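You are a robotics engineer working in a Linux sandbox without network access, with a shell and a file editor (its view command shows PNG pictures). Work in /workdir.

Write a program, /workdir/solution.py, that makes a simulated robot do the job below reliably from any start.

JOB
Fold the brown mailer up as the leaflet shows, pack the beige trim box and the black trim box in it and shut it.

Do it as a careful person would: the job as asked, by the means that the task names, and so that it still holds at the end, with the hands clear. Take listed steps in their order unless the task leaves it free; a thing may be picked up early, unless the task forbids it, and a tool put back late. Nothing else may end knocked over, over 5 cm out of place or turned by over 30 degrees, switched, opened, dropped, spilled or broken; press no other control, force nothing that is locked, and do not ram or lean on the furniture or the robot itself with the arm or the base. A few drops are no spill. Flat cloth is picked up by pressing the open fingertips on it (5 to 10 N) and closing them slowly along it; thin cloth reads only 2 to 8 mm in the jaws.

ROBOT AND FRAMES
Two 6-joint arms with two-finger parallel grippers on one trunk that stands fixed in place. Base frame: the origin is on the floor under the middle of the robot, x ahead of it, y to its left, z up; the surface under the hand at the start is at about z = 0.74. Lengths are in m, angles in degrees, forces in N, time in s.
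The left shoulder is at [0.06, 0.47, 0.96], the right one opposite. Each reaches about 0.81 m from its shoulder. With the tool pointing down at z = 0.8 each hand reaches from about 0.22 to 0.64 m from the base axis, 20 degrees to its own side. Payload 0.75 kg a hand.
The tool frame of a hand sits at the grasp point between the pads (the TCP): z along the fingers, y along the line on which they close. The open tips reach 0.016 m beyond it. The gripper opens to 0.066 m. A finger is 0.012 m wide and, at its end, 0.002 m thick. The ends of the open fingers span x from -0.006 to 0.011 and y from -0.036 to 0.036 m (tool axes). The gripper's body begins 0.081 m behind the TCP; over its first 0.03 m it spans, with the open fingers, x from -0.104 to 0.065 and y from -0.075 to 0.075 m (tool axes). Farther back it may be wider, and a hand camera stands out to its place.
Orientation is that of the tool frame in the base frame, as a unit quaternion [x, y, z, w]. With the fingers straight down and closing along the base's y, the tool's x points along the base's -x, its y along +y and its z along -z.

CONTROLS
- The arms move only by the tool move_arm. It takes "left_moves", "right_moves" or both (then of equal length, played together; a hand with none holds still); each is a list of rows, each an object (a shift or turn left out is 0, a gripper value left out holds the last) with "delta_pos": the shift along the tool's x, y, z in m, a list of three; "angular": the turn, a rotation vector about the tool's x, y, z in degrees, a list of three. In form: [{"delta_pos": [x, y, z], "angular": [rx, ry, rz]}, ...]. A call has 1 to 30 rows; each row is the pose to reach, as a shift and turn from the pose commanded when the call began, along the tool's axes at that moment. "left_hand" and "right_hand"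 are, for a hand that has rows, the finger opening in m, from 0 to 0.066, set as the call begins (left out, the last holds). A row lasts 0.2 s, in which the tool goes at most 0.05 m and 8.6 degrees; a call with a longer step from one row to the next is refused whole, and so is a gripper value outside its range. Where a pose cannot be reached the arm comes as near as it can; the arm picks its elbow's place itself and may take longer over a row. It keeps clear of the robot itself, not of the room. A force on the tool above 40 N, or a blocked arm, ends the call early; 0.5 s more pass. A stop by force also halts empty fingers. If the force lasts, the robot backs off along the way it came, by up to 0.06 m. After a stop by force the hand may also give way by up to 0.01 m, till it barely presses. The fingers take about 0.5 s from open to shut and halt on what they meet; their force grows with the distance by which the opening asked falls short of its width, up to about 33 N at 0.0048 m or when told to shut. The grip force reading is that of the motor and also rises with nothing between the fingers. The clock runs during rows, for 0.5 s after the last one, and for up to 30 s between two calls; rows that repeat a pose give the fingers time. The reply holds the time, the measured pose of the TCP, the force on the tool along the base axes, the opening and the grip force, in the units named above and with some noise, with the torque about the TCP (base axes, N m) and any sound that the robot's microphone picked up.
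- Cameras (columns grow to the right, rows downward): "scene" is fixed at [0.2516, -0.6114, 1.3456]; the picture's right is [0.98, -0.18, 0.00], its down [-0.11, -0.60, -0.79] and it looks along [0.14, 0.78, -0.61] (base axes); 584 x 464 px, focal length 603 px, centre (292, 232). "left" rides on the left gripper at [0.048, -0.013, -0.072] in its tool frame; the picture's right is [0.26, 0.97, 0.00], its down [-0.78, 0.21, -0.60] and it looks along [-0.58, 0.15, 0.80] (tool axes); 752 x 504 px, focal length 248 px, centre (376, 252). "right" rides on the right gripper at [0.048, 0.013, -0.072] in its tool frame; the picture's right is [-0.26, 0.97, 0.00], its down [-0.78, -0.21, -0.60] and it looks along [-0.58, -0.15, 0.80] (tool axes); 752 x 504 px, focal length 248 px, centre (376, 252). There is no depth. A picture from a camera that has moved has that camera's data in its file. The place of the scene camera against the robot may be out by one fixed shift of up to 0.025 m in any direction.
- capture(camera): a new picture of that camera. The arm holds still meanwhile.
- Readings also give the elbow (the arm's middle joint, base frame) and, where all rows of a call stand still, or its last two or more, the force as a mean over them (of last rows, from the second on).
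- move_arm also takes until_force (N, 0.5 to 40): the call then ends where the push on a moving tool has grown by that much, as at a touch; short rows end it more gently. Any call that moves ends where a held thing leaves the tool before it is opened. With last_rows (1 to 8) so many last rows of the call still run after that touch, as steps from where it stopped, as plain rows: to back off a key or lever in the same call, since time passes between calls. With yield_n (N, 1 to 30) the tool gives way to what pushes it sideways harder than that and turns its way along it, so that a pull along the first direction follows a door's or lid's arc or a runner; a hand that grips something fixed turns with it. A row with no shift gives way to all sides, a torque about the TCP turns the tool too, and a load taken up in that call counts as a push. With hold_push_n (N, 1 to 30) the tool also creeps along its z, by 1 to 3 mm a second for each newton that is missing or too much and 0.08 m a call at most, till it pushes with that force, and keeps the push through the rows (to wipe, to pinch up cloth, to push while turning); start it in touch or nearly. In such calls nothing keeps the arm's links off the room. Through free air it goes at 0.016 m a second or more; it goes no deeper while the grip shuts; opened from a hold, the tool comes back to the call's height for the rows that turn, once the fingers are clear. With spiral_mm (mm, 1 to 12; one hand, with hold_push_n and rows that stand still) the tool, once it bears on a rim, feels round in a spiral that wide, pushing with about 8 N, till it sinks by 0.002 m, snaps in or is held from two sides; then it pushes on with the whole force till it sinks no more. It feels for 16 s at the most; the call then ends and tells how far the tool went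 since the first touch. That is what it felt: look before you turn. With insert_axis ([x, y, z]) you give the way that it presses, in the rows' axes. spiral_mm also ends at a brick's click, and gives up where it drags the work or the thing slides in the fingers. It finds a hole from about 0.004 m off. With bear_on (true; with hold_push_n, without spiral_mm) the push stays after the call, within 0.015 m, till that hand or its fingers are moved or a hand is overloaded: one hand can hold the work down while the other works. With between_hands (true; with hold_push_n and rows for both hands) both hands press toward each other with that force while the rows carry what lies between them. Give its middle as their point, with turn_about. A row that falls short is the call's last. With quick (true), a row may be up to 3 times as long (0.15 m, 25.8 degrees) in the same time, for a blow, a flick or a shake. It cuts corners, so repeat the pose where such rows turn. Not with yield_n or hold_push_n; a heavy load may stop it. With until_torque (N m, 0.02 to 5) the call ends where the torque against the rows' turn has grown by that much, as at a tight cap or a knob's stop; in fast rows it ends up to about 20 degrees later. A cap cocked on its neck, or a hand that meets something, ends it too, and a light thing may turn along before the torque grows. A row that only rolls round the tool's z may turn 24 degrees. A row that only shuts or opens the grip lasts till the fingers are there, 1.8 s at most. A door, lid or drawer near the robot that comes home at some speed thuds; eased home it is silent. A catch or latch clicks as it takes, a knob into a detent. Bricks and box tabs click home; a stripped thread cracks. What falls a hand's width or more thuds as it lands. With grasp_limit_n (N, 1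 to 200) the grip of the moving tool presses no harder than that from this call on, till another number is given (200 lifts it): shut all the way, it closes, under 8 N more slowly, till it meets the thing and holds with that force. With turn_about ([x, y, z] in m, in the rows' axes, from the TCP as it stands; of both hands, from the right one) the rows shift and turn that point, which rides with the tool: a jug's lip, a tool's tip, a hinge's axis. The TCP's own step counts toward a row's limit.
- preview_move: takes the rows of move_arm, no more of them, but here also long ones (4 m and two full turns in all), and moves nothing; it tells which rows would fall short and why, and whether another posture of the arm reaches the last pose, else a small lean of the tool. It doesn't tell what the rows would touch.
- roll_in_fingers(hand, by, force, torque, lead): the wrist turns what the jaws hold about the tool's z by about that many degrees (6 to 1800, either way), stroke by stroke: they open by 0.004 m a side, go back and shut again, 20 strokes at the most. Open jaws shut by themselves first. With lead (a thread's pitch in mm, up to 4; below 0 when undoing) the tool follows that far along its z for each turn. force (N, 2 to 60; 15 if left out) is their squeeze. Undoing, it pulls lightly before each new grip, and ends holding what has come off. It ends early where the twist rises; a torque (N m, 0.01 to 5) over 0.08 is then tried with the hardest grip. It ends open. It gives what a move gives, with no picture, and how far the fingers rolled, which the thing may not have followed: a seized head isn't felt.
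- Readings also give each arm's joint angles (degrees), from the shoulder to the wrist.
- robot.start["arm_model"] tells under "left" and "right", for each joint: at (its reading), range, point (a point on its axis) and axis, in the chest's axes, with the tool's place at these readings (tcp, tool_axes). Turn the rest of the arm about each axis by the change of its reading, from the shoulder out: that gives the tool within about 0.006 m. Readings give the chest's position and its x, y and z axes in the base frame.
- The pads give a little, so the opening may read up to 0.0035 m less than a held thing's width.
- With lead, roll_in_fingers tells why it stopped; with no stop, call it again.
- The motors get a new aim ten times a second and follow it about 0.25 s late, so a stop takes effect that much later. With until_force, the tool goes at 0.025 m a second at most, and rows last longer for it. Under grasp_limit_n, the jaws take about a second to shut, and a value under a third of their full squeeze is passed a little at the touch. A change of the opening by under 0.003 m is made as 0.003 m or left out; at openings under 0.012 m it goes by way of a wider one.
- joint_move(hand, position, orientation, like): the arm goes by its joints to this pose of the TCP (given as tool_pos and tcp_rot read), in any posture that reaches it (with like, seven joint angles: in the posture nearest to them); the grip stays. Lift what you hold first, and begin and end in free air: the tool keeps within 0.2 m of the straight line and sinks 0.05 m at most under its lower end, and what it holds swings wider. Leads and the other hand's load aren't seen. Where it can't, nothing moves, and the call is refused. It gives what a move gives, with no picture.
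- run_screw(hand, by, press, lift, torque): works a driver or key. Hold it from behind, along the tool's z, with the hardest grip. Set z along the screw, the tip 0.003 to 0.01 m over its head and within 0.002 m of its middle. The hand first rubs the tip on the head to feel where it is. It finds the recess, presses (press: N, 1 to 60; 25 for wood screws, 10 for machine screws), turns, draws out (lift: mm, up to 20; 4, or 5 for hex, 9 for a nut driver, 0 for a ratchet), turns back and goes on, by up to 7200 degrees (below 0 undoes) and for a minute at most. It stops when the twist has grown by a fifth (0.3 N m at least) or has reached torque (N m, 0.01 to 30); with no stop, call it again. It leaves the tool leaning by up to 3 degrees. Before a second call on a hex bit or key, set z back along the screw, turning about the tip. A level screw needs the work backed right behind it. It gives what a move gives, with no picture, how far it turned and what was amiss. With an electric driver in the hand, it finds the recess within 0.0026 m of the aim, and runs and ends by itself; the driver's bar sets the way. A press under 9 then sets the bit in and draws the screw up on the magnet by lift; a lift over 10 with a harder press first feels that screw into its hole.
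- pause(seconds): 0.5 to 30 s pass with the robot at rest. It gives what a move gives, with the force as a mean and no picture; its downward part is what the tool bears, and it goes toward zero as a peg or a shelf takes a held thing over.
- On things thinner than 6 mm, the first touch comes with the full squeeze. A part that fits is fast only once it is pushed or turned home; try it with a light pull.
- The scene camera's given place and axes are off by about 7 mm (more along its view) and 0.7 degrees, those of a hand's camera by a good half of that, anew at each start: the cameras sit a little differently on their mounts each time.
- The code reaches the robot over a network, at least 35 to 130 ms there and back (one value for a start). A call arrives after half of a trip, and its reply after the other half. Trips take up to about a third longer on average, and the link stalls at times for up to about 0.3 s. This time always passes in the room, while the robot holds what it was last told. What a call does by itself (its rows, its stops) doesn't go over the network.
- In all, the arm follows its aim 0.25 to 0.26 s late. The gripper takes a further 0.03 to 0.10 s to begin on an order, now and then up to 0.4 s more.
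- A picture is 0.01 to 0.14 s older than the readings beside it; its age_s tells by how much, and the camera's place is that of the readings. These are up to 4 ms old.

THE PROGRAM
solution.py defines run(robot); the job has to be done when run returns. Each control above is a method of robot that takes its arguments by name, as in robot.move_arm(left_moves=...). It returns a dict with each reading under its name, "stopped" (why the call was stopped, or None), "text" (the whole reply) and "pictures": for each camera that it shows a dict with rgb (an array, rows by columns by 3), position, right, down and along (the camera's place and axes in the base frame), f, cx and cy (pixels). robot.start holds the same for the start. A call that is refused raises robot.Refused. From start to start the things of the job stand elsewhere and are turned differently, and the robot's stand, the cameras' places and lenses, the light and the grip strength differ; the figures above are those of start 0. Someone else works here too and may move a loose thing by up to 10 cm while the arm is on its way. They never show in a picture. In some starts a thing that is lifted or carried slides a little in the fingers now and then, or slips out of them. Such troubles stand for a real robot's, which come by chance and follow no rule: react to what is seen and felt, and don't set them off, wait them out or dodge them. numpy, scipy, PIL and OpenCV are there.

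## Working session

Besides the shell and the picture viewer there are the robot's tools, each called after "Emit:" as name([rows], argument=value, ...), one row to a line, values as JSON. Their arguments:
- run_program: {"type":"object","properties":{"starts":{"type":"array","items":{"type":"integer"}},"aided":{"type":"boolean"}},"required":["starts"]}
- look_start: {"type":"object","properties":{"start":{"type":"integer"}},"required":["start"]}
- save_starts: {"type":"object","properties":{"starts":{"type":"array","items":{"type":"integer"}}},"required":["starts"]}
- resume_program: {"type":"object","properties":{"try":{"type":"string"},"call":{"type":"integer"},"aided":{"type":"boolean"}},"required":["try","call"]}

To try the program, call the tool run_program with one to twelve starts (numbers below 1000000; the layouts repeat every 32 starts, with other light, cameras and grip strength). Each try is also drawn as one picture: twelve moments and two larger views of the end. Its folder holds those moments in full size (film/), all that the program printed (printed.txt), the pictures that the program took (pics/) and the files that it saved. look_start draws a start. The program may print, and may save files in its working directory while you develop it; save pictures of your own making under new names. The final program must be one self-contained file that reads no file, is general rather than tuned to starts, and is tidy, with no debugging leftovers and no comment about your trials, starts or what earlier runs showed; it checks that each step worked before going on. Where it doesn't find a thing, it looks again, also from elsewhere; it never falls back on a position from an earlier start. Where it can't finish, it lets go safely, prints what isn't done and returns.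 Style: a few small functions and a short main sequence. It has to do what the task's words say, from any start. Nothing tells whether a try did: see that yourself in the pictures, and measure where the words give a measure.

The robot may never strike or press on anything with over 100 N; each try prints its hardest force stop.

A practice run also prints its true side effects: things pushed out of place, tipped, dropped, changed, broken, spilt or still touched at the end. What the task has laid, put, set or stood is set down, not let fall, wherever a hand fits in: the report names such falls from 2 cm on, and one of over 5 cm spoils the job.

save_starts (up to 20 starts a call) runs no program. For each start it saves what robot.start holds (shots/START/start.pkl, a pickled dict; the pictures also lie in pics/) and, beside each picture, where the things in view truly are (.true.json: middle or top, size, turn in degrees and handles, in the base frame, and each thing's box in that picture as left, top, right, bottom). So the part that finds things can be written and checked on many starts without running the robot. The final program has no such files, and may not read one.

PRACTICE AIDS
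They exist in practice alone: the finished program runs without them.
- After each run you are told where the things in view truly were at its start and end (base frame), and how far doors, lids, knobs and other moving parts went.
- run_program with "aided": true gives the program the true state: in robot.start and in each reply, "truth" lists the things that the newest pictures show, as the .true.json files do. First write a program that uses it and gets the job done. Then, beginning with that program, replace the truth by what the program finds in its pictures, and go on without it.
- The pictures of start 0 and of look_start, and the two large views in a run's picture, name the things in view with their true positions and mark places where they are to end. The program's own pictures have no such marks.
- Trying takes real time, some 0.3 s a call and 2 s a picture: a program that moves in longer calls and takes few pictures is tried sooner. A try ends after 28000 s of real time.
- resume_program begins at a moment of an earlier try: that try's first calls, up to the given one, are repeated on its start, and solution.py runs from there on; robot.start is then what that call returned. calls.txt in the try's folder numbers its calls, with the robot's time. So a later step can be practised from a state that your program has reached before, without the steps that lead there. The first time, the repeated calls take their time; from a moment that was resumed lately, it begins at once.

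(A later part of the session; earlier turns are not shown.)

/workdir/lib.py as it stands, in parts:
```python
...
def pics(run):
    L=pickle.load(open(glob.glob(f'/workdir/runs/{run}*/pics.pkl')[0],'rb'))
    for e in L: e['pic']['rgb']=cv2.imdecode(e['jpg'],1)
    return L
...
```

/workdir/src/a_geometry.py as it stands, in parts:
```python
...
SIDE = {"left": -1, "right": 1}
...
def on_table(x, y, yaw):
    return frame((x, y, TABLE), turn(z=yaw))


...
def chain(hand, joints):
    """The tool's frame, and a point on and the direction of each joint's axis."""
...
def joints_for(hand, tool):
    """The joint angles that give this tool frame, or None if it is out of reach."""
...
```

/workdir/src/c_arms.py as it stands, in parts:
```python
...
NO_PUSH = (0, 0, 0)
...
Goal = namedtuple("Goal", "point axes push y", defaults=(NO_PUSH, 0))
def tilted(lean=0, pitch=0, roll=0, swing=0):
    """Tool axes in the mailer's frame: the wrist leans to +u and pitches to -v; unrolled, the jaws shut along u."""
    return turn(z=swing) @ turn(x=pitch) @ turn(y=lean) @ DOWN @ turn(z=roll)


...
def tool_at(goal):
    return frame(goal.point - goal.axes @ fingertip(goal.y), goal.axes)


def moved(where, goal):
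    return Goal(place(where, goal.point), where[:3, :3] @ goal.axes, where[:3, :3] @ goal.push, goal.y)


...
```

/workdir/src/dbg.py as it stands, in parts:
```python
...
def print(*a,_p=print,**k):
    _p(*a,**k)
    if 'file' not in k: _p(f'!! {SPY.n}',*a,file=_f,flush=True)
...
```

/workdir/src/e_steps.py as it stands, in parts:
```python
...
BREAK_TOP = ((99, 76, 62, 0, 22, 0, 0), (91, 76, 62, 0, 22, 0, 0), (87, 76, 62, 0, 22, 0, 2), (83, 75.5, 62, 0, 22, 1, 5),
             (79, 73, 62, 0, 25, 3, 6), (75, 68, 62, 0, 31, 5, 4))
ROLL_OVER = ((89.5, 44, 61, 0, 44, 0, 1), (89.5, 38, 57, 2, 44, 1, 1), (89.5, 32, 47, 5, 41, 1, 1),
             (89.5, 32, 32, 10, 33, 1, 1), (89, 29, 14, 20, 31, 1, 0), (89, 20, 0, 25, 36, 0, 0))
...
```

```bash
cd /workdir; cat src/b_sight.py src/dbg.py; cat mk.sh rs.sh s.sh o.sh dry.py lib.py ed.py
```

```text
# ---------------------------------------------------------------- seeing

CREASES = list(PANELS)[1:]
POSE = ["x", "y", "yaw"]
STATE = POSE + CREASES
CAMERA_SLACK = [1.5] * 3 + [0.3] * 3


def carriers(name):
    """The creases that move a panel."""
    return [] if name == "base" else [name] + carriers(PANELS[name].parent)


MOVED_BY = np.vstack([[[c in carriers(name) for c in CREASES]] * len(RIMS[name][0]) for name in PANELS])
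CUT = np.concatenate([panel_at(points + np.cross(ways, (0, 0, 1.5))) < 0 for points, ways in RIMS.values()])


def camera_of(picture):
    axes = np.column_stack([picture["right"], picture["down"], picture["along"]])
    return frame(np.array(picture["position"]) * 1000, Rotation.from_matrix(axes).as_matrix())


class View:
    """A picture sorted into card, clear ground and pixels that tell nothing."""

    def __init__(self, picture, camera):
        self.unhidden = None  # the pixels that the hand's own fingers leave free
        self.camera, self.focal = camera, picture["f"]
        self.middle = np.array([picture["cx"], picture["cy"]]) - 0.5
        red, green, blue = cv2.split(cv2.GaussianBlur(picture["rgb"].astype(np.float32), (0, 0), 0.7) + 4)
        self.warmth, self.shade, self.tint = red - green, np.log(green), np.log(red / green)
        self.card = (self.tint > 0.07) & (blue < 0.85 * green) & (green > 25)
        self.table = (self.tint < -0.04) & (blue < 0.97 * green) & (green > 30)
        self.clear = self.table | (~self.card & (green > 125))
        self.dark = self.shade < np.log(np.percentile(green, 75)) - 0.6
        self.vote = halved(self.card.astype(np.float32) - self.clear)

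    def project(self, points, camera):
        local = (points - camera[:3, 3]) @ camera[:3, :3]
        return local[..., :2] * self.focal / np.maximum(local[..., 2:], 15) + self.middle

    def ground(self):
        """The x and the y at which each pixel's ray meets the table's plane."""
        pixels = np.dstack(np.indices(self.card.shape)[::-1])
        rays = np.dstack([(pixels - self.middle) / self.focal, np.ones(self.card.shape)]) @ self.camera[:3, :3].T
        reach = (TABLE - self.camera[2, 3]) / np.minimum(rays[..., 2], -1e-3)
        return [self.camera[i, 3] + rays[..., i] * reach for i in (0, 1)]

    def cover(self, faces, camera, scale=1.0):
        """The mask of the pixels that these flat faces cover."""
        mask = np.zeros((int(self.card.shape[0] * scale), int(self.card.shape[1] * scale)), np.uint8)
        corners = (((self.project(np.vstack(faces), camera) + 0.5) * scale - 0.5) * 8).astype(np.int32)
        for polygon in np.split(corners, np.cumsum([len(face) for face in faces[:-1]])):
            cv2.fillPoly(mask, [polygon], 1, shift=3)
        return mask

    def overlap(self, faces, camera, vote):
        mask = self.cover(faces, camera, 0.5)
        return cv2.mean(vote, mask)[0] * cv2.countNonZero(mask)


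def halved(image):
    return cv2.resize(image.astype(np.float32), None, fx=0.5, fy=0.5, interpolation=cv2.INTER_AREA)


def sample(image, pixels, order=1):
    return map_coordinates(image, [pixels[..., 1], pixels[..., 0]], order=order, mode="constant")


def panel_frames(state):
    base = on_table(*state[:3])
    return {name: base @ where for name, where in folded(dict(zip(CREASES, state[3:]))).items()}


def card_faces(frames):
    return [face for name in PANELS for face in place(frames[name], FACES[name])]


def in_sight(points, frames, eye):
    """Which of these points no panel hides from an eye."""
    places = np.array(list(frames.values()))
    local = (np.vstack([eye, points]) - places[:, None, :3, 3]) @ places[:, :3, :3] - (0, 0, CARD / 2)
    start, ends = local[:, :1], local[:, 1:]
    share = start[..., 2:] / (start[..., 2:] - ends[..., 2:] + 1e-9)
    hits = panel_at(start + (ends - start) * share) == np.arange(len(places))[:, None]
    return ~np.any(hits & (share[..., 0] > 0) & (share[..., 0] < 0.995), axis=0)


class Match:
    """Fits the mailer's place and creases, and each camera's small error, to some views.

    The unknowns are the entries of STATE followed by a twist for each camera.
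    """

    def __init__(self, views, guess, spread, slack):
        self.views = views
        self.guess = np.concatenate([[guess[name] for name in STATE], np.zeros(6 * len(views))])
        self.spread = np.concatenate([[spread.get(name, 0.01) for name in STATE], np.tile(slack, len(views))])
        self.best = self.guess.copy()
        self.share, self.count, self.weight = 0.0, 0, None

    def camera(self, i, values):
        return self.views[i].camera @ nudge(values[len(STATE) + 6 * i:][:6])

    def state(self):
        return dict(zip(STATE, self.best))

    def cost(self, values):
        """How badly the mailer's silhouette fits the card in the views."""
        faces = [place(where, FACES[name].mean(0)) for name, where in panel_frames(values).items()]
        overlap = sum(view.overlap(faces, self.camera(i, values), view.vote) for i, view in enumerate(self.views))
        return 8 * np.sum(((values - self.guess) / self.spread) ** 2) - overlap

    def full_cost(self, values):
        """The same, with the cut edges that are seen against other card."""
        frames, total = panel_frames(values), self.cost(values)
        for i, view in enumerate(self.views):
            camera = self.camera(i, values)
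            points, pixels, normals, _ = self.rim(view, camera, frames)
            inner = CUT & np.all([sample(view.card, pixels + d * normals, 0) for d in (-4, 4)], axis=0)
            inner[inner] = in_sight(points[inner], frames, camera[:3, 3])
            shade = sample(view.shade, pixels[inner, None] + np.arange(-2, 3)[:, None] * normals[inner, None])
            total -= 5 * np.sum(np.minimum(abs(shade[:, 2:] - shade[:, :-2]).max(axis=1) / 0.15, 1) - 0.45)
        return total

    def try_steps(self, i, steps, cost):
        self.best = min(self.best + np.outer(steps, np.eye(len(self.best))[i]), key=cost)

    def scan(self):
        """Tries each unsure unknown over its range, in ever finer steps."""
        for scale in (0.4, 0.2, 0.1):
            for i in np.flatnonzero(self.spread > 1.6):
                self.try_steps(i, np.arange(-6, 7) * scale * self.spread[i], self.cost)
        return self

    def sweep(self, ranges):
        """Tries some creases at each of these angles."""
        for name, angles in ranges.items():
            i = STATE.index(name)
            self.spread[i] = 25
            self.try_steps(i, np.append(angles - self.best[i], 0), self.full_cost)
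        return self

    def search(self):
        """Searches all the unsure unknowns together."""
        free = np.flatnonzero(self.spread > 1.6)

        def full(some):
            values = self.guess.copy()
            values[free] += some * self.spread[free]
            return values

        found = differential_evolution(lambda some: self.cost(full(some)), [(-2.5, 2.5)] * len(free),
                                       maxiter=35, popsize=12, tol=0.002, polish=False, seed=0)
        self.best = full(found.x)
        return self

    @staticmethod
    def rim(view, camera, frames):
        """The points round all panels: place, pixel, outward normal, and the way to the face that is seen outermost."""
        points = np.vstack([place(frames[name], RIMS[name][0]) for name in PANELS])
        ways = np.vstack([RIMS[name][1] @ frames[name][:3, :3].T for name in PANELS])
        ups = np.repeat([frames[name][:3, 2] for name in PANELS], [len(RIMS[name][0]) for name in PANELS], axis=0)
        pixels = view.project(points, camera)
        along = unit(view.project(points + ways, camera) - pixels)
        normals = np.column_stack([along[:, 1], -along[:, 0]])

        def outwards(directions):
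            return np.sign(np.sum((view.project(points + directions, camera) - pixels) * normals, axis=1))[:, None]

        normals = normals * outwards(np.cross(ways, ups))
        return points, pixels, normals, ups * outwards(ups)

    def outline(self, i, frames):
        """The points of the silhouette in view i: place, pixel, outward normal and the creases that move them."""
        view, camera = self.views[i], self.camera(i, self.best)
        points, _, normals, ups = self.rim(view, camera, frames)
        points = points + ups * CARD / 2
        pixels, mask = view.project(points, camera), view.cover(card_faces(frames), camera)
        free = np.all([sample(1 - mask, pixels + d * normals, 0) for d in (2, 4)], axis=0)
        free &= (points - camera[:3, 3]) @ camera[:3, 2] > 40
        return points[free], pixels[free], normals[free], MOVED_BY[free]

    def edges(self, view, pixels, normals, reach):
        """How far along each normal the card ends, whether it was found and whether it could be told."""
        steps = np.arange(-reach - 3, reach + 3.1, 0.5)
        lines = pixels[:, None] + steps[:, None] * normals[:, None]
        warmth = sample(view.warmth, lines)
        card, clear = sample(view.card, lines, 0), sample(view.clear, lines, 0)
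        fall = warmth[:, 4:-8] - warmth[:, 8:-4]
        score = fall * card[:, :-12] * clear[:, 12:] * np.exp(-0.5 * (steps[6:-6] / reach) ** 2)
        rows, k = np.arange(len(pixels)), np.clip(score.argmax(axis=1), 1, score.shape[1] - 2)
        before, peak, after = fall[rows, k - 1], fall[rows, k], fall[rows, k + 1]
        fine = np.clip(0.5 * (before - after) / np.minimum(before - 2 * peak + after, -1e-6), -1, 1)
        known = card | clear
        return steps[6:-6][k] + fine / 2, score.max(axis=1) > 4, known[:, 0] & known[:, -1]

    def slopes(self, i, frames, points, normals, moved):
        """By how many pixels each outline point moves outwards for a unit of each unknown."""
        camera = self.camera(i, self.best)
        local = (points - camera[:3, 3]) @ camera[:3, :3]
        pull = np.column_stack([normals, -np.sum(normals * local[:, :2], axis=1) / local[:, 2]])
        pull = (pull * self.views[i].focal / local[:, 2:]) @ camera[:3, :3].T

        def moment(origin):
            return np.radians(np.cross(points - origin, pull))

        result = np.zeros((len(points), len(self.best)))
        result[:, :2], result[:, 2] = pull[:, :2], moment(frames["base"][:3, 3])[:, 2]
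        for j, name in enumerate(CREASES):
            (u, v), crease = PANELS[name].outward, PANELS[name].crease
            axis = frames[name][:3, :3] @ (v, -u, 0)
            result[:, 3 + j] = moved[:, j] * (moment(place(frames[name], (u * crease, v * crease, CARD / 2))) @ axis)
        first = len(STATE) + 6 * i
        result[:, first:first + 6] = -np.hstack([pull @ camera[:3, :3], moment(camera[:3, 3]) @ camera[:3, :3]])
        return result

    def refine(self, reaches=(20, 12, 12, 7, 7, 4, 4, 3, 3)):
        """Draws the outline onto the card's edges; share is then the part of it that lies on one."""
        for reach in reaches:
            frames, weight = panel_frames(self.best), np.diag(self.spread ** -2.0)
            drift, hits, told = weight @ (self.guess - self.best), 0, 0
            for i, view in enumerate(self.views):
                points, pixels, normals, moved = self.outline(i, frames)
                if not len(points):
                    continue
                gaps, found, known = self.edges(view, pixels, normals, reach)
                slopes, scale = self.slopes(i, frames, points, normals, moved), max(0.6, reach / 4)
                trust = found / (4 * (scale ** 2 + gaps ** 2))
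                weight, drift = weight + slopes.T @ (slopes * trust[:, None]), drift + slopes.T @ (trust * gaps)
                hits, told = hits + np.sum(found & (abs(gaps) < 2)), told + np.sum(found | known)
            self.best = self.best + np.linalg.solve(weight, drift)
            self.share, self.count, self.weight = hits / max(told, 1), hits, weight
        return self


def track(views, guesses):
    """The best fit of the mailer from several guesses. Creases in which they differ are tried over that range."""
    spread, matches = dict(x=15, y=15, yaw=5, **dict.fromkeys(CREASES, 4)), []
    bounds = {name: [guess[name] for guess in guesses] for name in CREASES}
    ranges = {name: np.arange(min(ends) - 12, max(ends) + 13, 3) for name, ends in bounds.items() if np.ptp(ends) > 7}
    for guess in guesses:
        match = Match(views, guess, spread, CAMERA_SLACK).refine()
        for _ in range(2):
            swept = match.sweep(ranges).state()
            guess = dict(guess, **{name: swept[name] for name in POSE + list(ranges)})
            match = Match(views, guess, spread, CAMERA_SLACK).refine()
        matches.append(match)
    return min(matches, key=lambda match: match.full_cost(match.best))


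def locate(views, guesses):
    """Tracks the mailer; if that fits badly, it is sought farther off, and then with any crease bent otherwise."""
    match = track(views, guesses)
    if match.share < 0.8:
        found = [Match(views, guess, dict(x=50, y=50, yaw=16), CAMERA_SLACK).search().state() for guess in guesses]
        match = track(views, found + [match.state()])
    if match.share < 0.7:
        state = match.state()
        match = track(views, [state] + [dict(state, **{name: state[name] + by for name in CREASES}) for by in (-25, 25)])
    return match


# ---- development harness
DRY=False
LAYOUTS=[(292, 108, -54, -330), (408, 197, -64, -230), (251, 39, -76, -330), (311, 169, -79, -280), (288, 56, -59, -330), (348, 153, -80, -280), (332, 98, -100, -380), (318, 105, -125, -330), (422, 200, -85, -280), (322, 83, -81, -280), (282, 125, -121, -330), (296, 89, -114, -380), (338, 80, -84, -330), (311, 225, -110, -230), (362, 132, -70, -330), (331, 123, -84, -330), (264, 39, -70, -430), (256, 90, -75, -380), (350, 3, -99, -430), (251, 96, -116, -280), (275, 54, -91, -380), (328, 49, -63, -380), (342, 136, -69, -280), (341, 137, -81, -330), (327, 186, -81, -280), (309, 178, -60, -280), (293, 254, -103, -230), (310, 184, -79, -280), (398, 156, -76, -280), (276, 192, -100, -230), (321, -24, -93, -430), (356, 139, -114, -330)]
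import pickle, sys, time, zlib
from scipy.ndimage import distance_transform_edt
np.set_printoptions(suppress=True,precision=2,linewidth=200)
_f=open('out.txt','w')
def log(*a): print(*a,file=_f,flush=True)
def fmt(v,n=0): return '('+' '.join(f'{x:.{n}f}'.replace('-0','0') if abs(x)<.5*10**-n else f'{x:.{n}f}' for x in v)+')'
NAMES={'front wall':'front','back wall':'back','lid':'lid','tuck flap':'tuck'}
for _s in HANDS:
    for _k,_v in {'front ear':'front ear','back ear':'back ear','outer wall':'outer','wall top':'top','inner wall':'inner','lid wing':'wing'}.items(): NAMES[f'{_s} {_k}']=f'{_s} {_v}'
def short(n): return n if ' ' not in n else ''.join(w[0] for w in n.split()[1:-1])+n.split()[-1]+n[0].upper()
def _prism(secs,step=6):
    out=[]
    for (z0,*a),(z1,*b) in zip(secs,secs[1:]):
        for t in np.linspace(0,1,int(abs(z1-z0)/step)+2):
            x0,x1,y0,y1=np.array(a)*(1-t)+np.array(b)*t; X,Y=np.meshgrid(np.linspace(x0,x1,int(abs(x1-x0)/step)+2),np.linspace(y0,y1,int(abs(y1-y0)/step)+2)); m=np.ones(X.shape,bool)
            if 0<t<1: m[1:-1,1:-1]=0
            out.append(np.c_[X[m],Y[m],X[m]*0+z0+(z1-z0)*t])
    return np.vstack(out)
_FING=_prism([(16,-3.5,8.5,0,2),(-40,-21,25,5,24),(-60,-26,28,6,27),(-81,-18,20,6,26)])
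_PARTS={'rail':_prism([(-81,-28,28,-76,76),(-105,-28,28,-76,76)]),'body':_prism([(-105,-38,22,-25,25),(-165,-38,25,-32,32),(-225,-25,25,-35,35)],9),'d405':_prism([(-98,-104,-80,-25,25),(-122,-112,-40,-25,25),(-142,-85,-40,-25,25)])}
_CAM=_prism([(-72,50,62,-10,10),(-84,25,67,-12,12),(-95,25,58,-12,12)])
_SDF={}
for _n,_p in PANELS.items():
    _m=np.zeros((700,700),'u1'); cv2.fillPoly(_m,[np.round(np.array(_p.outline)+350).astype('i4')],1); _SDF[_n]=distance_transform_edt(1-_m).astype('f4')
def handpts(h,tool,g):
    d=dict(_PARTS,cam=_CAM+[0,13*SIDE[h],0],fing=np.vstack([(_FING+[0,g/2,0])*[1,k,1] for k in (1,-1)])); return {k:place(tool,v) for k,v in d.items()}
def gap(pts,F):
    best=(99,'')
    for n,w in F.items():
        q=(pts-w[:3,3])@w[:3,:3]; q=q[abs(q[:,2]-1.3)<22]
        if len(q):
            i=np.clip(np.round(q[:,:2]+350).astype(int),0,699); best=min(best,(np.hypot(_SDF[n][i[:,1],i[:,0]],np.maximum(abs(q[:,2]-1.3)-1.3,0)).min(),n))
    return best
def near(h,tools,g,state,fingers,other=None,edge=None,margin=0):
    F=panel_frames([state.get(k,0) for k in STATE]); o={}
    for tool in tools:
        d=handpts(h,tool,g); a=np.vstack(list(d.values()))
        for k,v in d.items():
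            if k=='fing' and not fingers: continue
            t,n=min(gap(v,F),(v[:,2].min()-740,'table')); o[f'{k}/{short(n)}']=min(t,o.get(f'{k}/{short(n)}',99))
        o['trunk']=min(o.get('trunk',99),np.linalg.norm(np.maximum(a[:,[0,2]]-[170,840],0),axis=1).min()-8)
        if edge: o['rack']=min(o.get('rack',99),np.hypot(np.maximum(385-a[:,0],0),np.maximum(a[:,1]-edge+18,0)).min()-8)
        if other is not None: o['hand']=min(o.get('hand',99),other.query(a[::4],distance_upper_bound=40)[0].min()-10)
    return ' '.join(f'{k}:{v:.0f}' for k,v in o.items() if v<(margin or (7 if fingers else 3)))
class Spy:
    def __init__(s,robot):
        s._r=robot; s.kept={}; s.start=robot.start; s.Refused=robot.Refused; s.n=0; s.job=None; s.true={}; s.shown={}; s.boxes=[]; s.tilt=0; s.pics=[]; s.states={}; s.seen=set(); s.rows={h:[] for h in HANDS}; s.gauge=np.zeros(3); s.bad=0
        s.upd(robot.start); s.first=[s.true.get(k,0) for k in STATE[:3]]
        if 'SAVED' in globals(): s.start=dict(s.start,pictures={h:dict(right=[1,0,0],down=[0,1,0],along=[0,0,1],position=[0,0,0]) for h in HANDS})
    def upd(s,r):
        if 'truth' in r: s.seen=set()
        new=[b for b in r.get('truth',[]) if b['name']=='trim box']
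        if len(new)==1 and len(s.boxes)==2: new=new+[max(s.boxes,key=lambda b:np.hypot(*np.subtract(b['centre'],new[0]['centre'])[:2]))]
        elif len(new)==1 and len(s.boxes)==1 and np.hypot(*np.subtract(s.boxes[0]['centre'],new[0]['centre'])[:2])>.03: new=new+s.boxes
        if new: s.boxes=new
        for t in r.get('truth',[]):
            if t['name']=='brown mailer': s.true.update(x=t['centre'][0]*1000,y=t['centre'][1]*1000,yaw=t['yaw']); s.tilt=t['tilt']; s.seen|={'x','y','yaw'}
            if 'now' in t and t['name'][13:] in NAMES: s.true[NAMES[t['name'][13:]]]=t['now']; s.seen.add(NAMES[t['name'][13:]])
    def changes(s):
        now=dict(s.true,tilt=s.tilt); o={k:v for k,v in now.items() if abs(v-s.shown.get(k,0))>1.4}; s.shown.update(o)
        return ' '.join(f'{short(k)}={v:.0f}' for k,v in o.items())
    def who(s):
        f=sys._getframe(2); o=[]
        while f:
            if f.f_code.co_name not in ('call','send','play','move','picture','pause','<module>','<lambda>','run','main') and f.f_code.co_filename==sys._getframe().f_code.co_filename: o.append(f.f_code.co_name)
            f=f.f_back
        return '<'.join(o[:2])
    def extra(s,r): return [l for l in r['text'].split('\n') if l and not any(l.startswith(p) for p in ('t:','left_','right_','chest','left joints','right joints','stops so'))]
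    def state(s):
        if not s.true: return s.job.mailer
        return {**s.job.mailer,**s.true,**{k:s.true[k]+d for k,d in zip(STATE,s.gauge)}}
    def move_arm(s,**k):
        from scipy.spatial import cKDTree
        r=s._r.move_arm(**k); s.n+=1; s.upd(r); b=s.job; who=s.who()
        for a in b.arms.values(): a.reading=r
        for h in HANDS:
            if h+'_moves' not in k: continue
            a=b.arms[h]; y=getattr(a,'y',0); tip=b.tip(h,y); g=a.opening(); n=len(k[h+'_moves']); rows,s.rows[h]=s.rows[h][:n],s.rows[h][n:]
            e=tip-place(np.linalg.inv(b.where)@(rows[-1][0] if rows else a.aim()),fingertip(y)); free=who.startswith('travel'); o=b.arms[OTHER[h]]
            c=near(h,[t for t,_ in rows[::2]]+[a.tool()] if free else [a.tool()],g,s.state(),free,cKDTree(np.vstack(list(handpts(o.hand,o.tool(),o.opening()).values()))[::3]),getattr(b,'edge',None))
            Q=np.array([q for _,q in rows]+[a.joints]); lim=Q[:,4].min()<10 or Q[:,4].max()>122 or abs(Q[:,[3,5]]).max()>170 or Q[:,1].min()<-100
            ch=s.changes(); ex=s.extra(r)+(['H'+fmt(b.where[:3,:3].T@r[o.hand+'_wrist_force'])] if np.linalg.norm(r[o.hand+'_wrist_force'])>30 else []); dull=not(c or lim or ch or ex) and who.split('<')[0] in ('travel','reach','lift','jaws','press') and (np.linalg.norm(e)<6 or 'press' in who)
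            log(f'{"." if dull else "#"}{s.n}',who,h[0],fmt(tip),'e'+fmt(e),*([] if free else ['F'+fmt(b.where[:3,:3].T@r[h+'_wrist_force'])]),*(['g%.1f'%g] if 1<g<65.5 else []),*(['q'+fmt(Q[:,3:].min(0))+fmt(Q[:,3:].max(0))] if lim else []),*ex,ch,*(['|',c] if c else []))
        return r
    def pause(s,**k):
        r=s._r.pause(**k); s.n+=1; s.upd(r); o=s.extra(r)+[s.changes()]
        if any(o): log(f'#{s.n} pause',*o,*['g%.1f'%(r[h+'_opening']*1000) for h in HANDS if .004<r[h+'_opening']<.06])
        return r
    def joint_move(s,**k):
        r=s._r.joint_move(**k); s.n+=1; s.upd(r); s.rows={h:[] for h in HANDS}; return r
    def capture(s,camera):
        r=s._r.capture(camera=camera); s.n+=1; s.upd(r); p=r['pictures'][camera]; a=s.job.arms.get(camera)
        s.pics.append(dict(n=s.n,who=s.who(),h=camera,jpg=cv2.imencode('.png',p['rgb'])[1],pic={k:v for k,v in p.items() if k!='rgb'},true=dict(s.true),seen=set(s.seen),tilt=s.tilt,boxes=s.boxes,belief=dict(s.job.mailer),gauge=s.gauge,
            **(dict(q=a.read_joints(),camera=a.tool()@a.mount,mount=a.mount,opening=a.opening()) if a else {})))
        return r
    def keep(s,tag=''):
        j=s.job; d={k:v for k,v in j.__dict__.items() if k!='robot'}; d['arms']={h:dict(a.__dict__,reading=None) for h,a in j.arms.items()}
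        s.states[s.n]=zlib.compress(pickle.dumps((d,s.true,s.n,s.gauge))); t=s.true or j.mailer; o={k:v for k,v in t.items() if abs(v-s.kept.get(k,0))>2.5}; s.kept.update(o); log(f'== {s.n}',' '.join(f'{short(k)}={v:.0f}' for k,v in o.items()),'>>',tag)
    def load(s,j):
        s.job=j
        if 'SAVED' in globals():
            d,t,s.n,s.gauge=pickle.loads(zlib.decompress(SAVED)); s.true={**t,**s.true}; s.shown=dict(s.true); arms=d.pop('arms'); j.__dict__.update(d)
            for h in HANDS: j.arms[h].__dict__.update(arms[h]); j.arms[h].reading=s.start
    def save(s):
        pickle.dump(s.states,open('states.pkl','wb')); pickle.dump(s.pics,open('pics.pkl','wb'))
_command=Arm.command
def _cmd(self,goal):
    self.y=goal.y; r=_command(self,goal); SPY.rows[self.hand].append((self.aim(),self.joints)); return r
Arm.command=_cmd
_locate=locate
def locate(views,guesses):
    t0=time.time(); m=_locate(views,guesses); s=SPY; st=m.state(); t=s.state()
    log(f'#{s.n} look {len(views)} {m.share:.2f} {time.time()-t0:.0f}s',fmt([st[k] for k in POSE]),*(['err',fmt([st[k]-t[k] for k in POSE])] if s.true else []),*[f'{short(k)}:{st[k]:.0f}/{t[k]:.0f}' for k in CREASES if abs(st[k]-t[k])>5])
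    return m
_fit_errors=fit_errors
def fit_errors(job,S):
    ok=_fit_errors(job,S)
    if ok and SPY.true: SPY.gauge=job.pose()-[SPY.true[k] for k in POSE]
    log('calibration',ok,[sum(x.hand==h for x in S) for h in HANDS],'gauge',fmt(SPY.gauge,1),*[fmt(a.zero,1) for a in job.arms.values()]); return ok
_find_boxes=find_boxes
def find_boxes(job,count):
    B=_find_boxes(job,count); log(f'#{SPY.n} boxes edge {job.edge}',*[fmt(b) for b in B],'true',*[fmt([*np.array(b['centre'])*1000,b['yaw'],b.get('tilt',0)]) for b in SPY.boxes]); return B
_plan_carry=plan_carry
def plan_carry(*a):
    r=_plan_carry(*a); log(f'#{SPY.n} plan {r[0]:.0f}',fmt(r[1]),*r[2:]); return r
_attempt=Job.attempt
def _att(job,step,*a):
    SPY.keep(step.__name__+' '+' '.join(f'{x:g}' if np.isscalar(x) and not isinstance(x,str) else x if isinstance(x,str) else '' for x in a[:3])); _attempt(job,step,*a)
Job.attempt=_att
def print(*a,_p=print,**k):
    _p(*a,**k)
    if 'file' not in k: _p(f'!! {SPY.n}',*a,file=_f,flush=True)
FIRST,LAST=0,99
def main(job):
    for name,stage in STAGES[FIRST:LAST]:
        SPY.keep('STAGE '+name); stage(job)
    print('done')
def run(robot):
    global SPY
    SPY=Spy(robot); job=Job(SPY); SPY.load(job)
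    try: main(job)
    except (Missed,Stuck) as e: print('STOPPED',repr(e))
    finally: SPY.keep('end'); SPY.save()
def stepwise():
    Robot.move=lambda s,hand,*goals,**o:[s.play({hand:[g]},**o) for g in goals] if sys._getframe(1).f_code.co_name not in ('travel','reach') else s.play({hand:goals},**o)
#!/bin/bash
cd /workdir/src; cat [a-h]_*.py dbg.py "$@" > ../solution.py; python3 -m py_compile ../solution.py
#!/bin/bash
# rs.sh RUN CALL script
cd /workdir; python3 -c "
import pickle,glob
print('SAVED='+repr(pickle.load(open(glob.glob('runs/$1*/states.pkl')[0],'rb'))[$2]))" > src/_state.py
./mk.sh _state.py $3
#!/bin/bash
# s.sh RUN : summary
for d in /workdir/runs/$1 /workdir/runs/$1_*; do [ -d $d ] || continue; echo "--- $d"; grep -E "^==|^!!|calibration|boxes|look .*:|look . 0\.[0-7]" $d/out.txt | grep -v "^== [0-9]*  >> STAGE" | cut -c1-${W:-150}; grep -A12 Traceback $d/printed.txt; done
#!/bin/bash
# o.sh RUN [from call] [to call]
for d in /workdir/runs/$1 /workdir/runs/$1_*; do [ -d $d ] || continue; echo "--- $d"; awk -v a=${2:-0} -v b=${3:-99999} '/^[#.][0-9]/{n=substr($1,2)+0} n>=a&&n<=b&&!/^\./' $d/out.txt | cut -c1-${W:-170}; tail -4 $d/printed.txt; done
# dry.py: runs solution.py's main against a robot that follows perfectly; prints tight clearances
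import sys,os
os.chdir('/tmp'); src=open('/workdir/solution.py').read(); exec(src); DRY=True
from scipy.spatial import cKDTree
def log(*a): print(*a)
class Fake:
    class Refused(Exception): pass
    def __init__(s): s.g={h:66. for h in HANDS}; s.q={'left':np.array([-40,0,100,0,50,0.]),'right':np.array([-40,0,100,0,50,0.])}; s.start=s.reading(); s.start['pictures']={h:dict(right=[1,0,0],down=[0,1,0],along=[0,0,1],position=[0,0,0]) for h in HANDS}; s.true={}; s.n=0
    def reading(s):
        r=dict(text='click' if 'lock' in s.who() else '',stopped=None)
        for h in HANDS:
            q=s.job.arms[h].joints if hasattr(s,'job') else s.q[h]; t=chain(h,q)[0]
            r.update({h+'_tool_pos':t[:3,3]/1000,h+'_tcp_rot':Rotation.from_matrix(t[:3,:3]).as_quat(),h+'_joint angles':np.insert(q,2,0),h+'_opening':s.g[h]/1000,h+'_wrist_force':np.zeros(3)})
        return r
    who=Spy.who
    def move_arm(s,**k):
        b=s.job; s.n+=1
        for h in HANDS:
            if h+'_moves' not in k: continue
            s.g[h]=max(k.get(h+'_hand',s.g[h]/1000)*1000,(55 if 'prick' in s.who() else 2.6)*(k.get('grasp_limit_n',200)<200)); n=len(k[h+'_moves']); rows,s.rows[h]=s.rows[h][:n],s.rows[h][n:]; o=b.arms[OTHER[h]]; who=s.who()
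            if not rows: continue
            c=near(h,[t for t,_ in rows],s.g[h],b.mailer,who.startswith('travel'),cKDTree(np.vstack(list(handpts(o.hand,o.aim(),s.g[o.hand]).values()))[::3]),getattr(b,'edge',None),MARGIN)
            Q=np.array([q for _,q in rows]); lim=Q[:,4].min()<14 or Q[:,4].max()>120 or abs(Q[:,[3,5]]).max()>168 or Q[:,1].min()<-100 or Q[:,2].min()<22
            if h=='right' and b.edge:
                A=np.vstack([np.linspace(*chain(h,q)[1][2:4],12) for _,q in rows]); d=np.hypot(np.maximum(385-A[:,0],0),A[:,1]-b.edge+18).min() if (A[:,0]>385).all() else np.where(A[:,0]>385,A[:,1]-b.edge+18,np.hypot(385-A[:,0],np.maximum(A[:,1]-b.edge+18,0))).min()
                if d-35<MARGIN: c+=f' forearm:{d-35:.0f}'
            if ONLY and not any(o in c for o in ONLY): continue
            if c or lim: print(s.n,who,h[0],fmt(place(np.linalg.inv(b.where)@rows[-1][0],fingertip())),*(['q'+fmt(Q.min(0))+fmt(Q.max(0))] if lim else []),'|',c)
        return s.reading()
    def pause(s,**k): return s.reading()
    def joint_move(s,**k): return s.reading()
    def capture(s,*a,**k): pass
    def keep(s,*a): print('==',*a)
MARGIN=10; ONLY=()
SPY=Fake(); SPY.rows={h:[] for h in HANDS}; job=Job(SPY); SPY.job=job
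if 'SAVED' in globals():
    d,t,n,_=pickle.loads(zlib.decompress(SAVED)); arms=d.pop('arms'); job.__dict__.update(d); SPY.true=t; job.believe({**job.mailer,**t})
    for h in HANDS: job.arms[h].joints=arms[h]['joints']+arms[h]['zero']
for a in job.arms.values(): a.reading=SPY.reading()
for a in sys.argv[1:]: exec(a)
job.believe(job.mailer)
Job.look=lambda s,expected=None,hands=None:s.believe(expected) if expected and 'x' not in expected else None
Job.picture=lambda s,h:None; Arm.learn=lambda s:None
for h in HANDS: job.park(h)
for st in RUN: st(job)
import glob,os,pickle,time,sys
exec(''.join(open(f).read() for f in sorted(glob.glob('/workdir/src/[a-h]_*.py'))))
np.set_printoptions(suppress=True,precision=2,linewidth=220)
def pics(run):
    L=pickle.load(open(glob.glob(f'/workdir/runs/{run}*/pics.pkl')[0],'rb'))
    for e in L: e['pic']['rgb']=cv2.imdecode(e['jpg'],1)
    return L
def draw(M,i,rgb,sc=1.0):
    im=cv2.resize(rgb,None,fx=sc,fy=sc); v=M.views[i]; cam=M.camera(i,M.best)
    for n,w in panel_frames(M.best).items():
        cv2.polylines(im,[((v.project(place(w,FACES[n].mean(0)),cam)+.5)*sc*8-4).astype('i4')],True,(255,0,255),1,cv2.LINE_AA,3)
    return np.ascontiguousarray(im[::-1,::-1])
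def mont(ims,cols,fn='pics/m.png'):
    ims=ims+[ims[0]*0]*(-len(ims)%cols); cv2.imwrite('/workdir/'+fn,np.vstack([np.hstack(ims[i:i+cols]) for i in range(0,len(ims),cols)])[...,::-1])
def edit(p,*pairs):
    p='/workdir/src/'+p; s=open(p).read()
    for a,b in pairs:
        assert s.count(a)==1,(p,a,s.count(a))
        s=s.replace(a,b)
    open(p,'w').write(s)
def cut(p,a,b,new):
    p='/workdir/src/'+p; s=open(p).read(); i=s.index(a); j=s.index(b,i) if b else len(s); open(p,'w').write(s[:i]+new+s[j:])
```

```bash
cd /workdir; ./s.sh 114_start8 | tail -32; W=220 ./o.sh 114_start8 461 545
```

```text
== 212 x=357 y=100 yaw=-91 >> STAGE raise the front and back walls
== 212  >> prick_up 1 217.5 0
== 226 innerR=15 >> prick_up -1 217.5 0
== 240 innerL=16 >> lift_back 
== 240  >> prick_up -1 133.5 81
== 274 y=95 bearL=21 back=40 >> lift_front 
== 274  >> prick_up -1 133.5 -81
== 306 x=369 y=85 fearL=23 front=15 >> lift_front 
== 325 x=374 yaw=-94 front=40 >> drag 
== 344 x=356 y=100 yaw=-91 back=37 >> fold_front 
== 360 fearL=-3 front=84 fearR=-4 >> fold_back 
== 378 x=352 y=96 bearL=-4 back=87 bearR=-11 >> STAGE fold the ears in
== 378  >> fold_two_ears right
== 411 x=347 back=69 bearR=95 fearR=96 >> fold_two_ears left
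== 441 x=342 bearL=98 fearL=95 >> stand_back 
== 461 x=339 back=86 >> STAGE roll the side walls in
== 461  >> fold_side left
#539 look 2 0.96 2s (332 98 -90) err (0 0 0) bearL:81/88 topL:45/57 innerL:60/48
== 539 x=336 outerL=51 topL=57 bearL=88 innerL=48 fearL=90 back=83 >> fold_side left
#547 look 1 0.89 0s (328 96 -90) err (0 -2 0) bearL:81/88 topL:44/57 innerL:59/48
!! 547 fold_side: row 1 steps farther than a row can; nothing moved
#561 look 2 0.94 1s (329 99 -90) err (2 0 0) topL:50/57 innerL:54/48
== 561 x=332 >> fold_side left
#569 look 1 0.88 0s (325 100 -90) err (2 1 0) topL:51/57 innerL:55/48
== 629 x=323 >> slide 
!! 629 slide: row 1 steps farther than a row can; nothing moved
== 639  >> slide 
#656 look 2 0.93 0s (344 105 -91) err (1 1 0) bearL:91/98 fearL:87/95
== 656 x=347 y=103 outerL=46 bearL=98 fearL=95 >> fold_side left
#664 look 1 0.89 0s (341 105 -90) err (2 1 1) front:79/88 bearL:91/98 fearL:87/95 innerL:55/50
!! 725 STOPPED Stuck("the mailer's left outer and left tabs would not fold")
== 725 x=337 outerL=52 bearL=88 innerL=51 fearL=89 >> end
--- /workdir/runs/114_start8
#461 look 2 0.93 0s (335 98 -90) err (0 1 0)
== 461 x=339 back=86 >> STAGE roll the side walls in
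== 461  >> fold_side left
#465 hold_front<fold_side r (33 -55 44) e(1 0 0) F(6 -4 3) g44.5 
#466 jaws<pinch r (32 -55 44) e(0 0 0) F(5 -3 4) g2.5 x=338 back=85 front=90
#467 hold_front<fold_side r (31 -56 43) e(-1 -1 0) F(0 2 22) g2.5 
#469 look 1 0.89 0s (336 99 -90) err (2 2 0)
#473 raise_side<fold_side l (-215 -6 3) e(0 -1 -1) F(-5 -7 4) 
#474 raise_side<fold_side l (-99 -6 55) e(1 -1 0) F(-5 -4 3) outerL=81 innerL=19
#475 roll_side<fold_side l (-100 -6 75) e(-1 -1 -1) F(1 1 3) g22.0 
#476 roll_side<fold_side l (-92 -6 75) e(-1 -1 -1) F(-4 -5 4) g22.0 outerL=88
#477 roll_side<fold_side l (-87 -6 76) e(0 -1 0) F(-6 -6 5) g22.0 outerL=91 topL=6
#478 roll_side<fold_side l (-85 -6 75) e(-2 -1 0) F(-12 -6 6) g21.8 topL=13 innerL=23 fearL=109
#479 roll_side<fold_side l (-79 -5 74) e(0 0 1) F(-10 -5 10) g25.1 topL=40 bearL=100 innerL=26 fearL=112
#480 roll_side<fold_side l (-74 -5 67) e(1 0 -1) F(-5 -4 9) g31.9 topL=74 innerL=29 fearL=110
#481 roll_side<fold_side l (-88 -4 45) e(1 1 1) F(-1 3 -6) g43.9 topL=36 bearL=98 innerL=20 fearL=96
#482 roll_side<fold_side l (-89 -5 39) e(1 0 1) F(0 7 -3) g44.1 topL=50 innerL=24
#483 roll_side<fold_side l (-89 -5 35) e(0 0 3) F(0 0 -2) g41.3 topL=73 innerL=32
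#484 roll_side<fold_side l (-89 -4 35) e(0 1 3) F(0 1 1) g32.0 stopped in row 3 (left hand): the held thing left the tool; the commanded pose is now the measured one topL=91 bearL=95 innerL=40
#487 roll_side<fold_side l (-89 -5 34) e(0 0 2) F(-4 -2 -1) g31.9 topL=92 innerL=41
#487 roll_side<fold_side r (34 -56 42) e(1 0 -1) F(4 -3 20) g2.3 
#488 roll_side<fold_side l (-88 -3 35) e(1 2 3) F(-2 1 -2) g32.2 x=340 yaw=-92 innerL=39
#489 roll_side<fold_side l (-88 -2 34) e(1 3 5) F(1 -2 2) g30.3 q(-31 5 -36)(81 12 81) stopped in row 2 (left hand): the held thing left the tool; the commanded pose is now the measured one y=93 bearL=94 innerL=45
#492 roll_side<fold_side l (-88 -5 32) e(1 0 3) F(-2 -1 0) g29.8 q(-31 9 81)(-31 9 81) outerL=89 topL=97 bearL=90 innerL=47 fearL=90
#492 roll_side<fold_side r (34 -56 42) e(1 0 -1) F(0 -1 19) g2.3 
#493 roll_side<fold_side l (-89 -5 32) e(0 0 3) F(-4 -2 3) g29.8 q(-31 9 81)(-31 9 81) left hand out of reach, approached as far as the arm can: row 2 (row 2: the arm can't take that pose from this posture; short by 0.00
#494 roll_side<fold_side l (-89 -6 31) e(0 -1 11) F(-4 -4 4) g35.9 left hand out of reach, approached as far as the arm can: row 1 (row 1: the arm can't take that pose from this posture; short by 0.005 m and 4.0 degrees)
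#495 lock_side<fold_side l (-88 -6 31) e(2 -3 10) F(6 3 -3) g25.0 outerL=90 topL=99 innerL=54
#496 lock_side<fold_side l (-84 -6 33) e(6 -3 12) F(10 3 -1) g19.4 topL=96 innerL=65
#498 lock_side<fold_side l (-82 -6 35) e(7 -3 13) F(10 3 0) g20.0 
#500 lock_side<fold_side l (-81 -6 26) e(9 -3 10) F(0 -3 13) g22.9 
#501 relax<lock_side l (-81 -12 40) e(-4 -6 13) F(6 2 -7) g19.6 x=337 y=96 yaw=-90 topL=95 innerL=68 front=91 tilt=4
#502 jaws<lock_side l (-80 -12 40) e(-4 -6 13) F(5 3 -7) g18.6 
#503 lock_side<fold_side l (-90 -6 32) e(-1 -3 11) F(-5 -5 4) g25.9 topL=93 innerL=59 front=88 tilt=0
#504 lock_side<fold_side l (-85 -5 34) e(4 -2 13) F(9 5 -7) g18.9 y=94 innerL=71
#506 lock_side<fold_side l (-84 -5 35) e(6 -2 13) F(1 0 1) g19.1 topL=90 innerL=74
#508 lock_side<fold_side l (-82 -4 24) e(7 -1 8) F(-4 -3 19) g22.4 
#509 relax<lock_side l (-80 -10 34) e(-2 -6 9) F(8 6 -5) g19.9 topL=84 innerL=83 front=91 tilt=6
#510 jaws<lock_side l (-81 -11 34) e(-2 -6 8) F(8 4 -6) g19.0 
#511 lock_side<fold_side l (-89 -5 31) e(0 -2 10) F(-7 -6 5) g26.4 topL=81 innerL=72 front=88 tilt=0
#512 lock_side<fold_side l (-85 -4 33) e(5 -1 12) F(11 4 -9) g18.6 topL=87 innerL=78
#514 lock_side<fold_side l (-83 -5 34) e(6 -2 12) F(5 3 0) g19.2 innerL=80
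#516 lock_side<fold_side l (-83 -5 25) e(7 -2 9) F(2 -1 7) g21.8 
#517 relax<lock_side l (-81 -9 40) e(-2 -4 13) F(4 2 0) g18.7 topL=86 front=91 tilt=3
#518 jaws<lock_side l (-81 -10 40) e(-2 -5 13) F(3 2 -6) g17.5 innerL=82
#519 lock_side<fold_side l (-91 -4 31) e(-2 -1 10) F(-4 -3 4) g26.4 outerL=89 topL=88 innerL=67 front=89 tilt=0
#520 lock_side<fold_side l (-85 -4 35) e(5 -1 14) F(10 5 -9) g18.3 topL=86 innerL=80
#522 lock_side<fold_side l (-83 -4 35) e(6 -1 13) F(2 0 5) g18.7 
#524 lock_side<fold_side l (-82 -4 24) e(7 -1 8) F(-1 -4 16) g21.7 
#525 relax<lock_side l (-80 -11 35) e(-2 -6 9) F(6 4 -5) g19.6 x=335 topL=84 innerL=83 front=91 tilt=4
#526 jaws<lock_side l (-80 -10 35) e(-2 -5 10) F(7 5 -4) g18.6 topL=82 innerL=85
#527 jaws<lock_side l (-78 -8 40) e(0 -4 14) F(5 3 1) g22.4 topL=80 innerL=76 front=88 lid=-0 tilt=0
#528 lock_side<fold_side l (-113 -15 119) e(-28 10 14) F(4 5 -2) g21.6 outerL=52 topL=57 bearL=88 innerL=48
#529 travel<park l (-271 -31 188) e(-62 37 -32) g21.6 
#530 travel<park l (-276 -32 199) e(-66 39 -31) g21.6 
#531 relax<let_go r (33 -59 39) e(-2 1 2) F(-4 2 0) g2.1 y=96
#532 jaws<let_go r (32 -58 39) e(-3 2 2) F(-5 3 -3) g30.2 front=84
#533 let_go<fold_side r (68 -59 98) e(-2 1 2) F(-8 4 -4) g30.2 
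#539 look 2 0.96 2s (332 98 -90) err (0 0 0) bearL:81/88 topL:45/57 innerL:60/48
== 539 x=336 outerL=51 topL=57 bearL=88 innerL=48 fearL=90 back=83 >> fold_side left
#543 hold_front<fold_side r (32 -57 46) e(0 1 2) F(7 -3 3) g43.9 
#544 jaws<pinch r (30 -57 44) e(-2 1 0) F(6 -2 3) g2.5 x=333 y=98 back=83 front=89
#545 hold_front<fold_side r (31 -58 44) e(-1 1 1) F(-3 4 22) g2.5 
fold_side: row 1 steps farther than a row can; nothing moved
slide: row 1 steps farther than a row can; nothing moved
STOPPED Stuck("the mailer's left outer and left tabs would not fold")
```

```bash
cd /workdir; grep -E "^#49[34] " runs/114_start8/out.txt; ls runs/114_start8; python3 - <<'E'
from lib import *
for e in pics('114_start8'):
    if e['n']>455 and e['h']=='left': print(e['n'],e['q'],joints_for('left',chain('left',e['q'])[0]))
keys=[(u,w,lean,pitch) for u,w,lean,pitch,*_ in BREAK_TOP+ROLL_OVER]+[(85,50,0,25),(85,105,0,25)]
def minq(hand,x,y,yaw=-90):
    s=SIDE[hand]; W=on_table(x,y,yaw); m=99
    for a,b in zip(keys,keys[1:]):
        for t in np.linspace(0,1,6):
            u,w,lean,pitch=np.array(a)*(1-t)+np.array(b)*t
            q=joints_for(hand,tool_at(moved(W,Goal((s*u,-5,w),tilted(s*lean,pitch),NO_PUSH,-s*18))))
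            m=min(m,q[4]) if q is not None else -1
    return m
for hand,ys in (('left',(-10,10,35,60,100,150)),('right',(40,60,100,150,170))):
    print(hand)
    for y in ys: print(y,[[round(minq(hand,x,y,yaw)) for yaw in (-99,-90,-81)] for x in (325,345,375,395)])
E
```

```text
#493 roll_side<fold_side l (-89 -5 32) e(0 0 3) F(-4 -2 3) g29.8 q(-31 9 81)(-31 9 81) left hand out of reach, approached as far as the arm can: row 2 (row 2: the arm can't take that pose from this posture; short by 0.007 m and 2.0 degrees) 
#494 roll_side<fold_side l (-89 -6 31) e(0 -1 11) F(-4 -4 4) g35.9 left hand out of reach, approached as far as the arm can: row 1 (row 1: the arm can't take that pose from this posture; short by 0.005 m and 4.0 degrees) innerL=40
calls.txt
film
film.png
out.txt
pics
pics.pkl
printed.txt
solution.py
states.pkl
460 [ 17.  -32.6 141.1  34.3  51.9 -39.8] [ 17.  -32.6 141.1  34.3  51.9 -39.8]
469 [ 17.  -32.7 141.3  34.3  51.9 -39.9] [ 17.  -32.7 141.3  34.3  51.9 -39.9]
538 [-18.4  -7.6 138.1  55.2  74.2 -88.8] [-18.4  -7.6 138.1  55.2  74.2 -88.8]
547 [-18.5  -7.6 138.1  55.2  74.3 -88.9] [-18.5  -7.6 138.1  55.2  74.3 -88.9]
560 [ 19.1 -34.9 142.9  34.   50.9 -38.3] [ 19.1 -34.9 142.9  34.   50.9 -38.3]
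569 [ 19.2 -34.9 143.1  34.   50.9 -38.3] [ 19.2 -34.9 143.1  34.   50.9 -38.3]
628 [-19.1  -8.3 139.1  54.7  74.4 -89.5] [-19.1  -8.3 139.1  54.7  74.4 -89.5]
638 [ 19.5 -34.7 142.8  33.   50.5 -37.3] [ 19.5 -34.7 142.8  33.   50.5 -37.3]
655 [ 15.4 -29.9 139.4  34.8  51.9 -42. ] [ 15.4 -29.9 139.4  34.8  51.9 -42. ]
664 [ 15.3 -30.  139.6  34.8  51.9 -42.1] [ 15.3 -30.  139.6  34.8  51.9 -42.1]
724 [-19.4  -6.6 136.1  54.2  74.7 -88.4] [-19.4  -6.6 136.1  54.2  74.7 -88.4]
left
-10 [[16, 12, 6], [18, 14, 8], [21, 17, 11], [23, 19, 13]]
10 [[15, 10, 5], [16, 12, 7], [19, 15, 10], [21, 18, 12]]
35 [[13, 9, 4], [14, 11, 6], [17, 14, 9], [19, 16, 11]]
60 [[11, 8, 4], [13, 10, 6], [15, 12, 8], [17, 15, 10]]
100 [[8, 6, 2], [10, 8, 4], [12, 10, 7], [14, 12, 9]]
150 [[5, 3, 0], [7, 5, 2], [9, 8, 5], [11, 9, 7]]
right
40 [[7, 13, 18], [9, 15, 20], [12, 18, 23], [14, 21, 26]]
60 [[7, 14, 20], [9, 17, 22], [12, 20, 25], [14, 22, 28]]
100 [[7, 16, 23], [10, 18, 25], [13, 21, 29], [15, 24, 32]]
150 [[9, 18, 27], [11, 20, 29], [-1, 23, 33], [-1, -1, 36]]
170 [[-1, 18, 28], [-1, -1, 31], [-1, -1, -1], [-1, -1, -1]]
```

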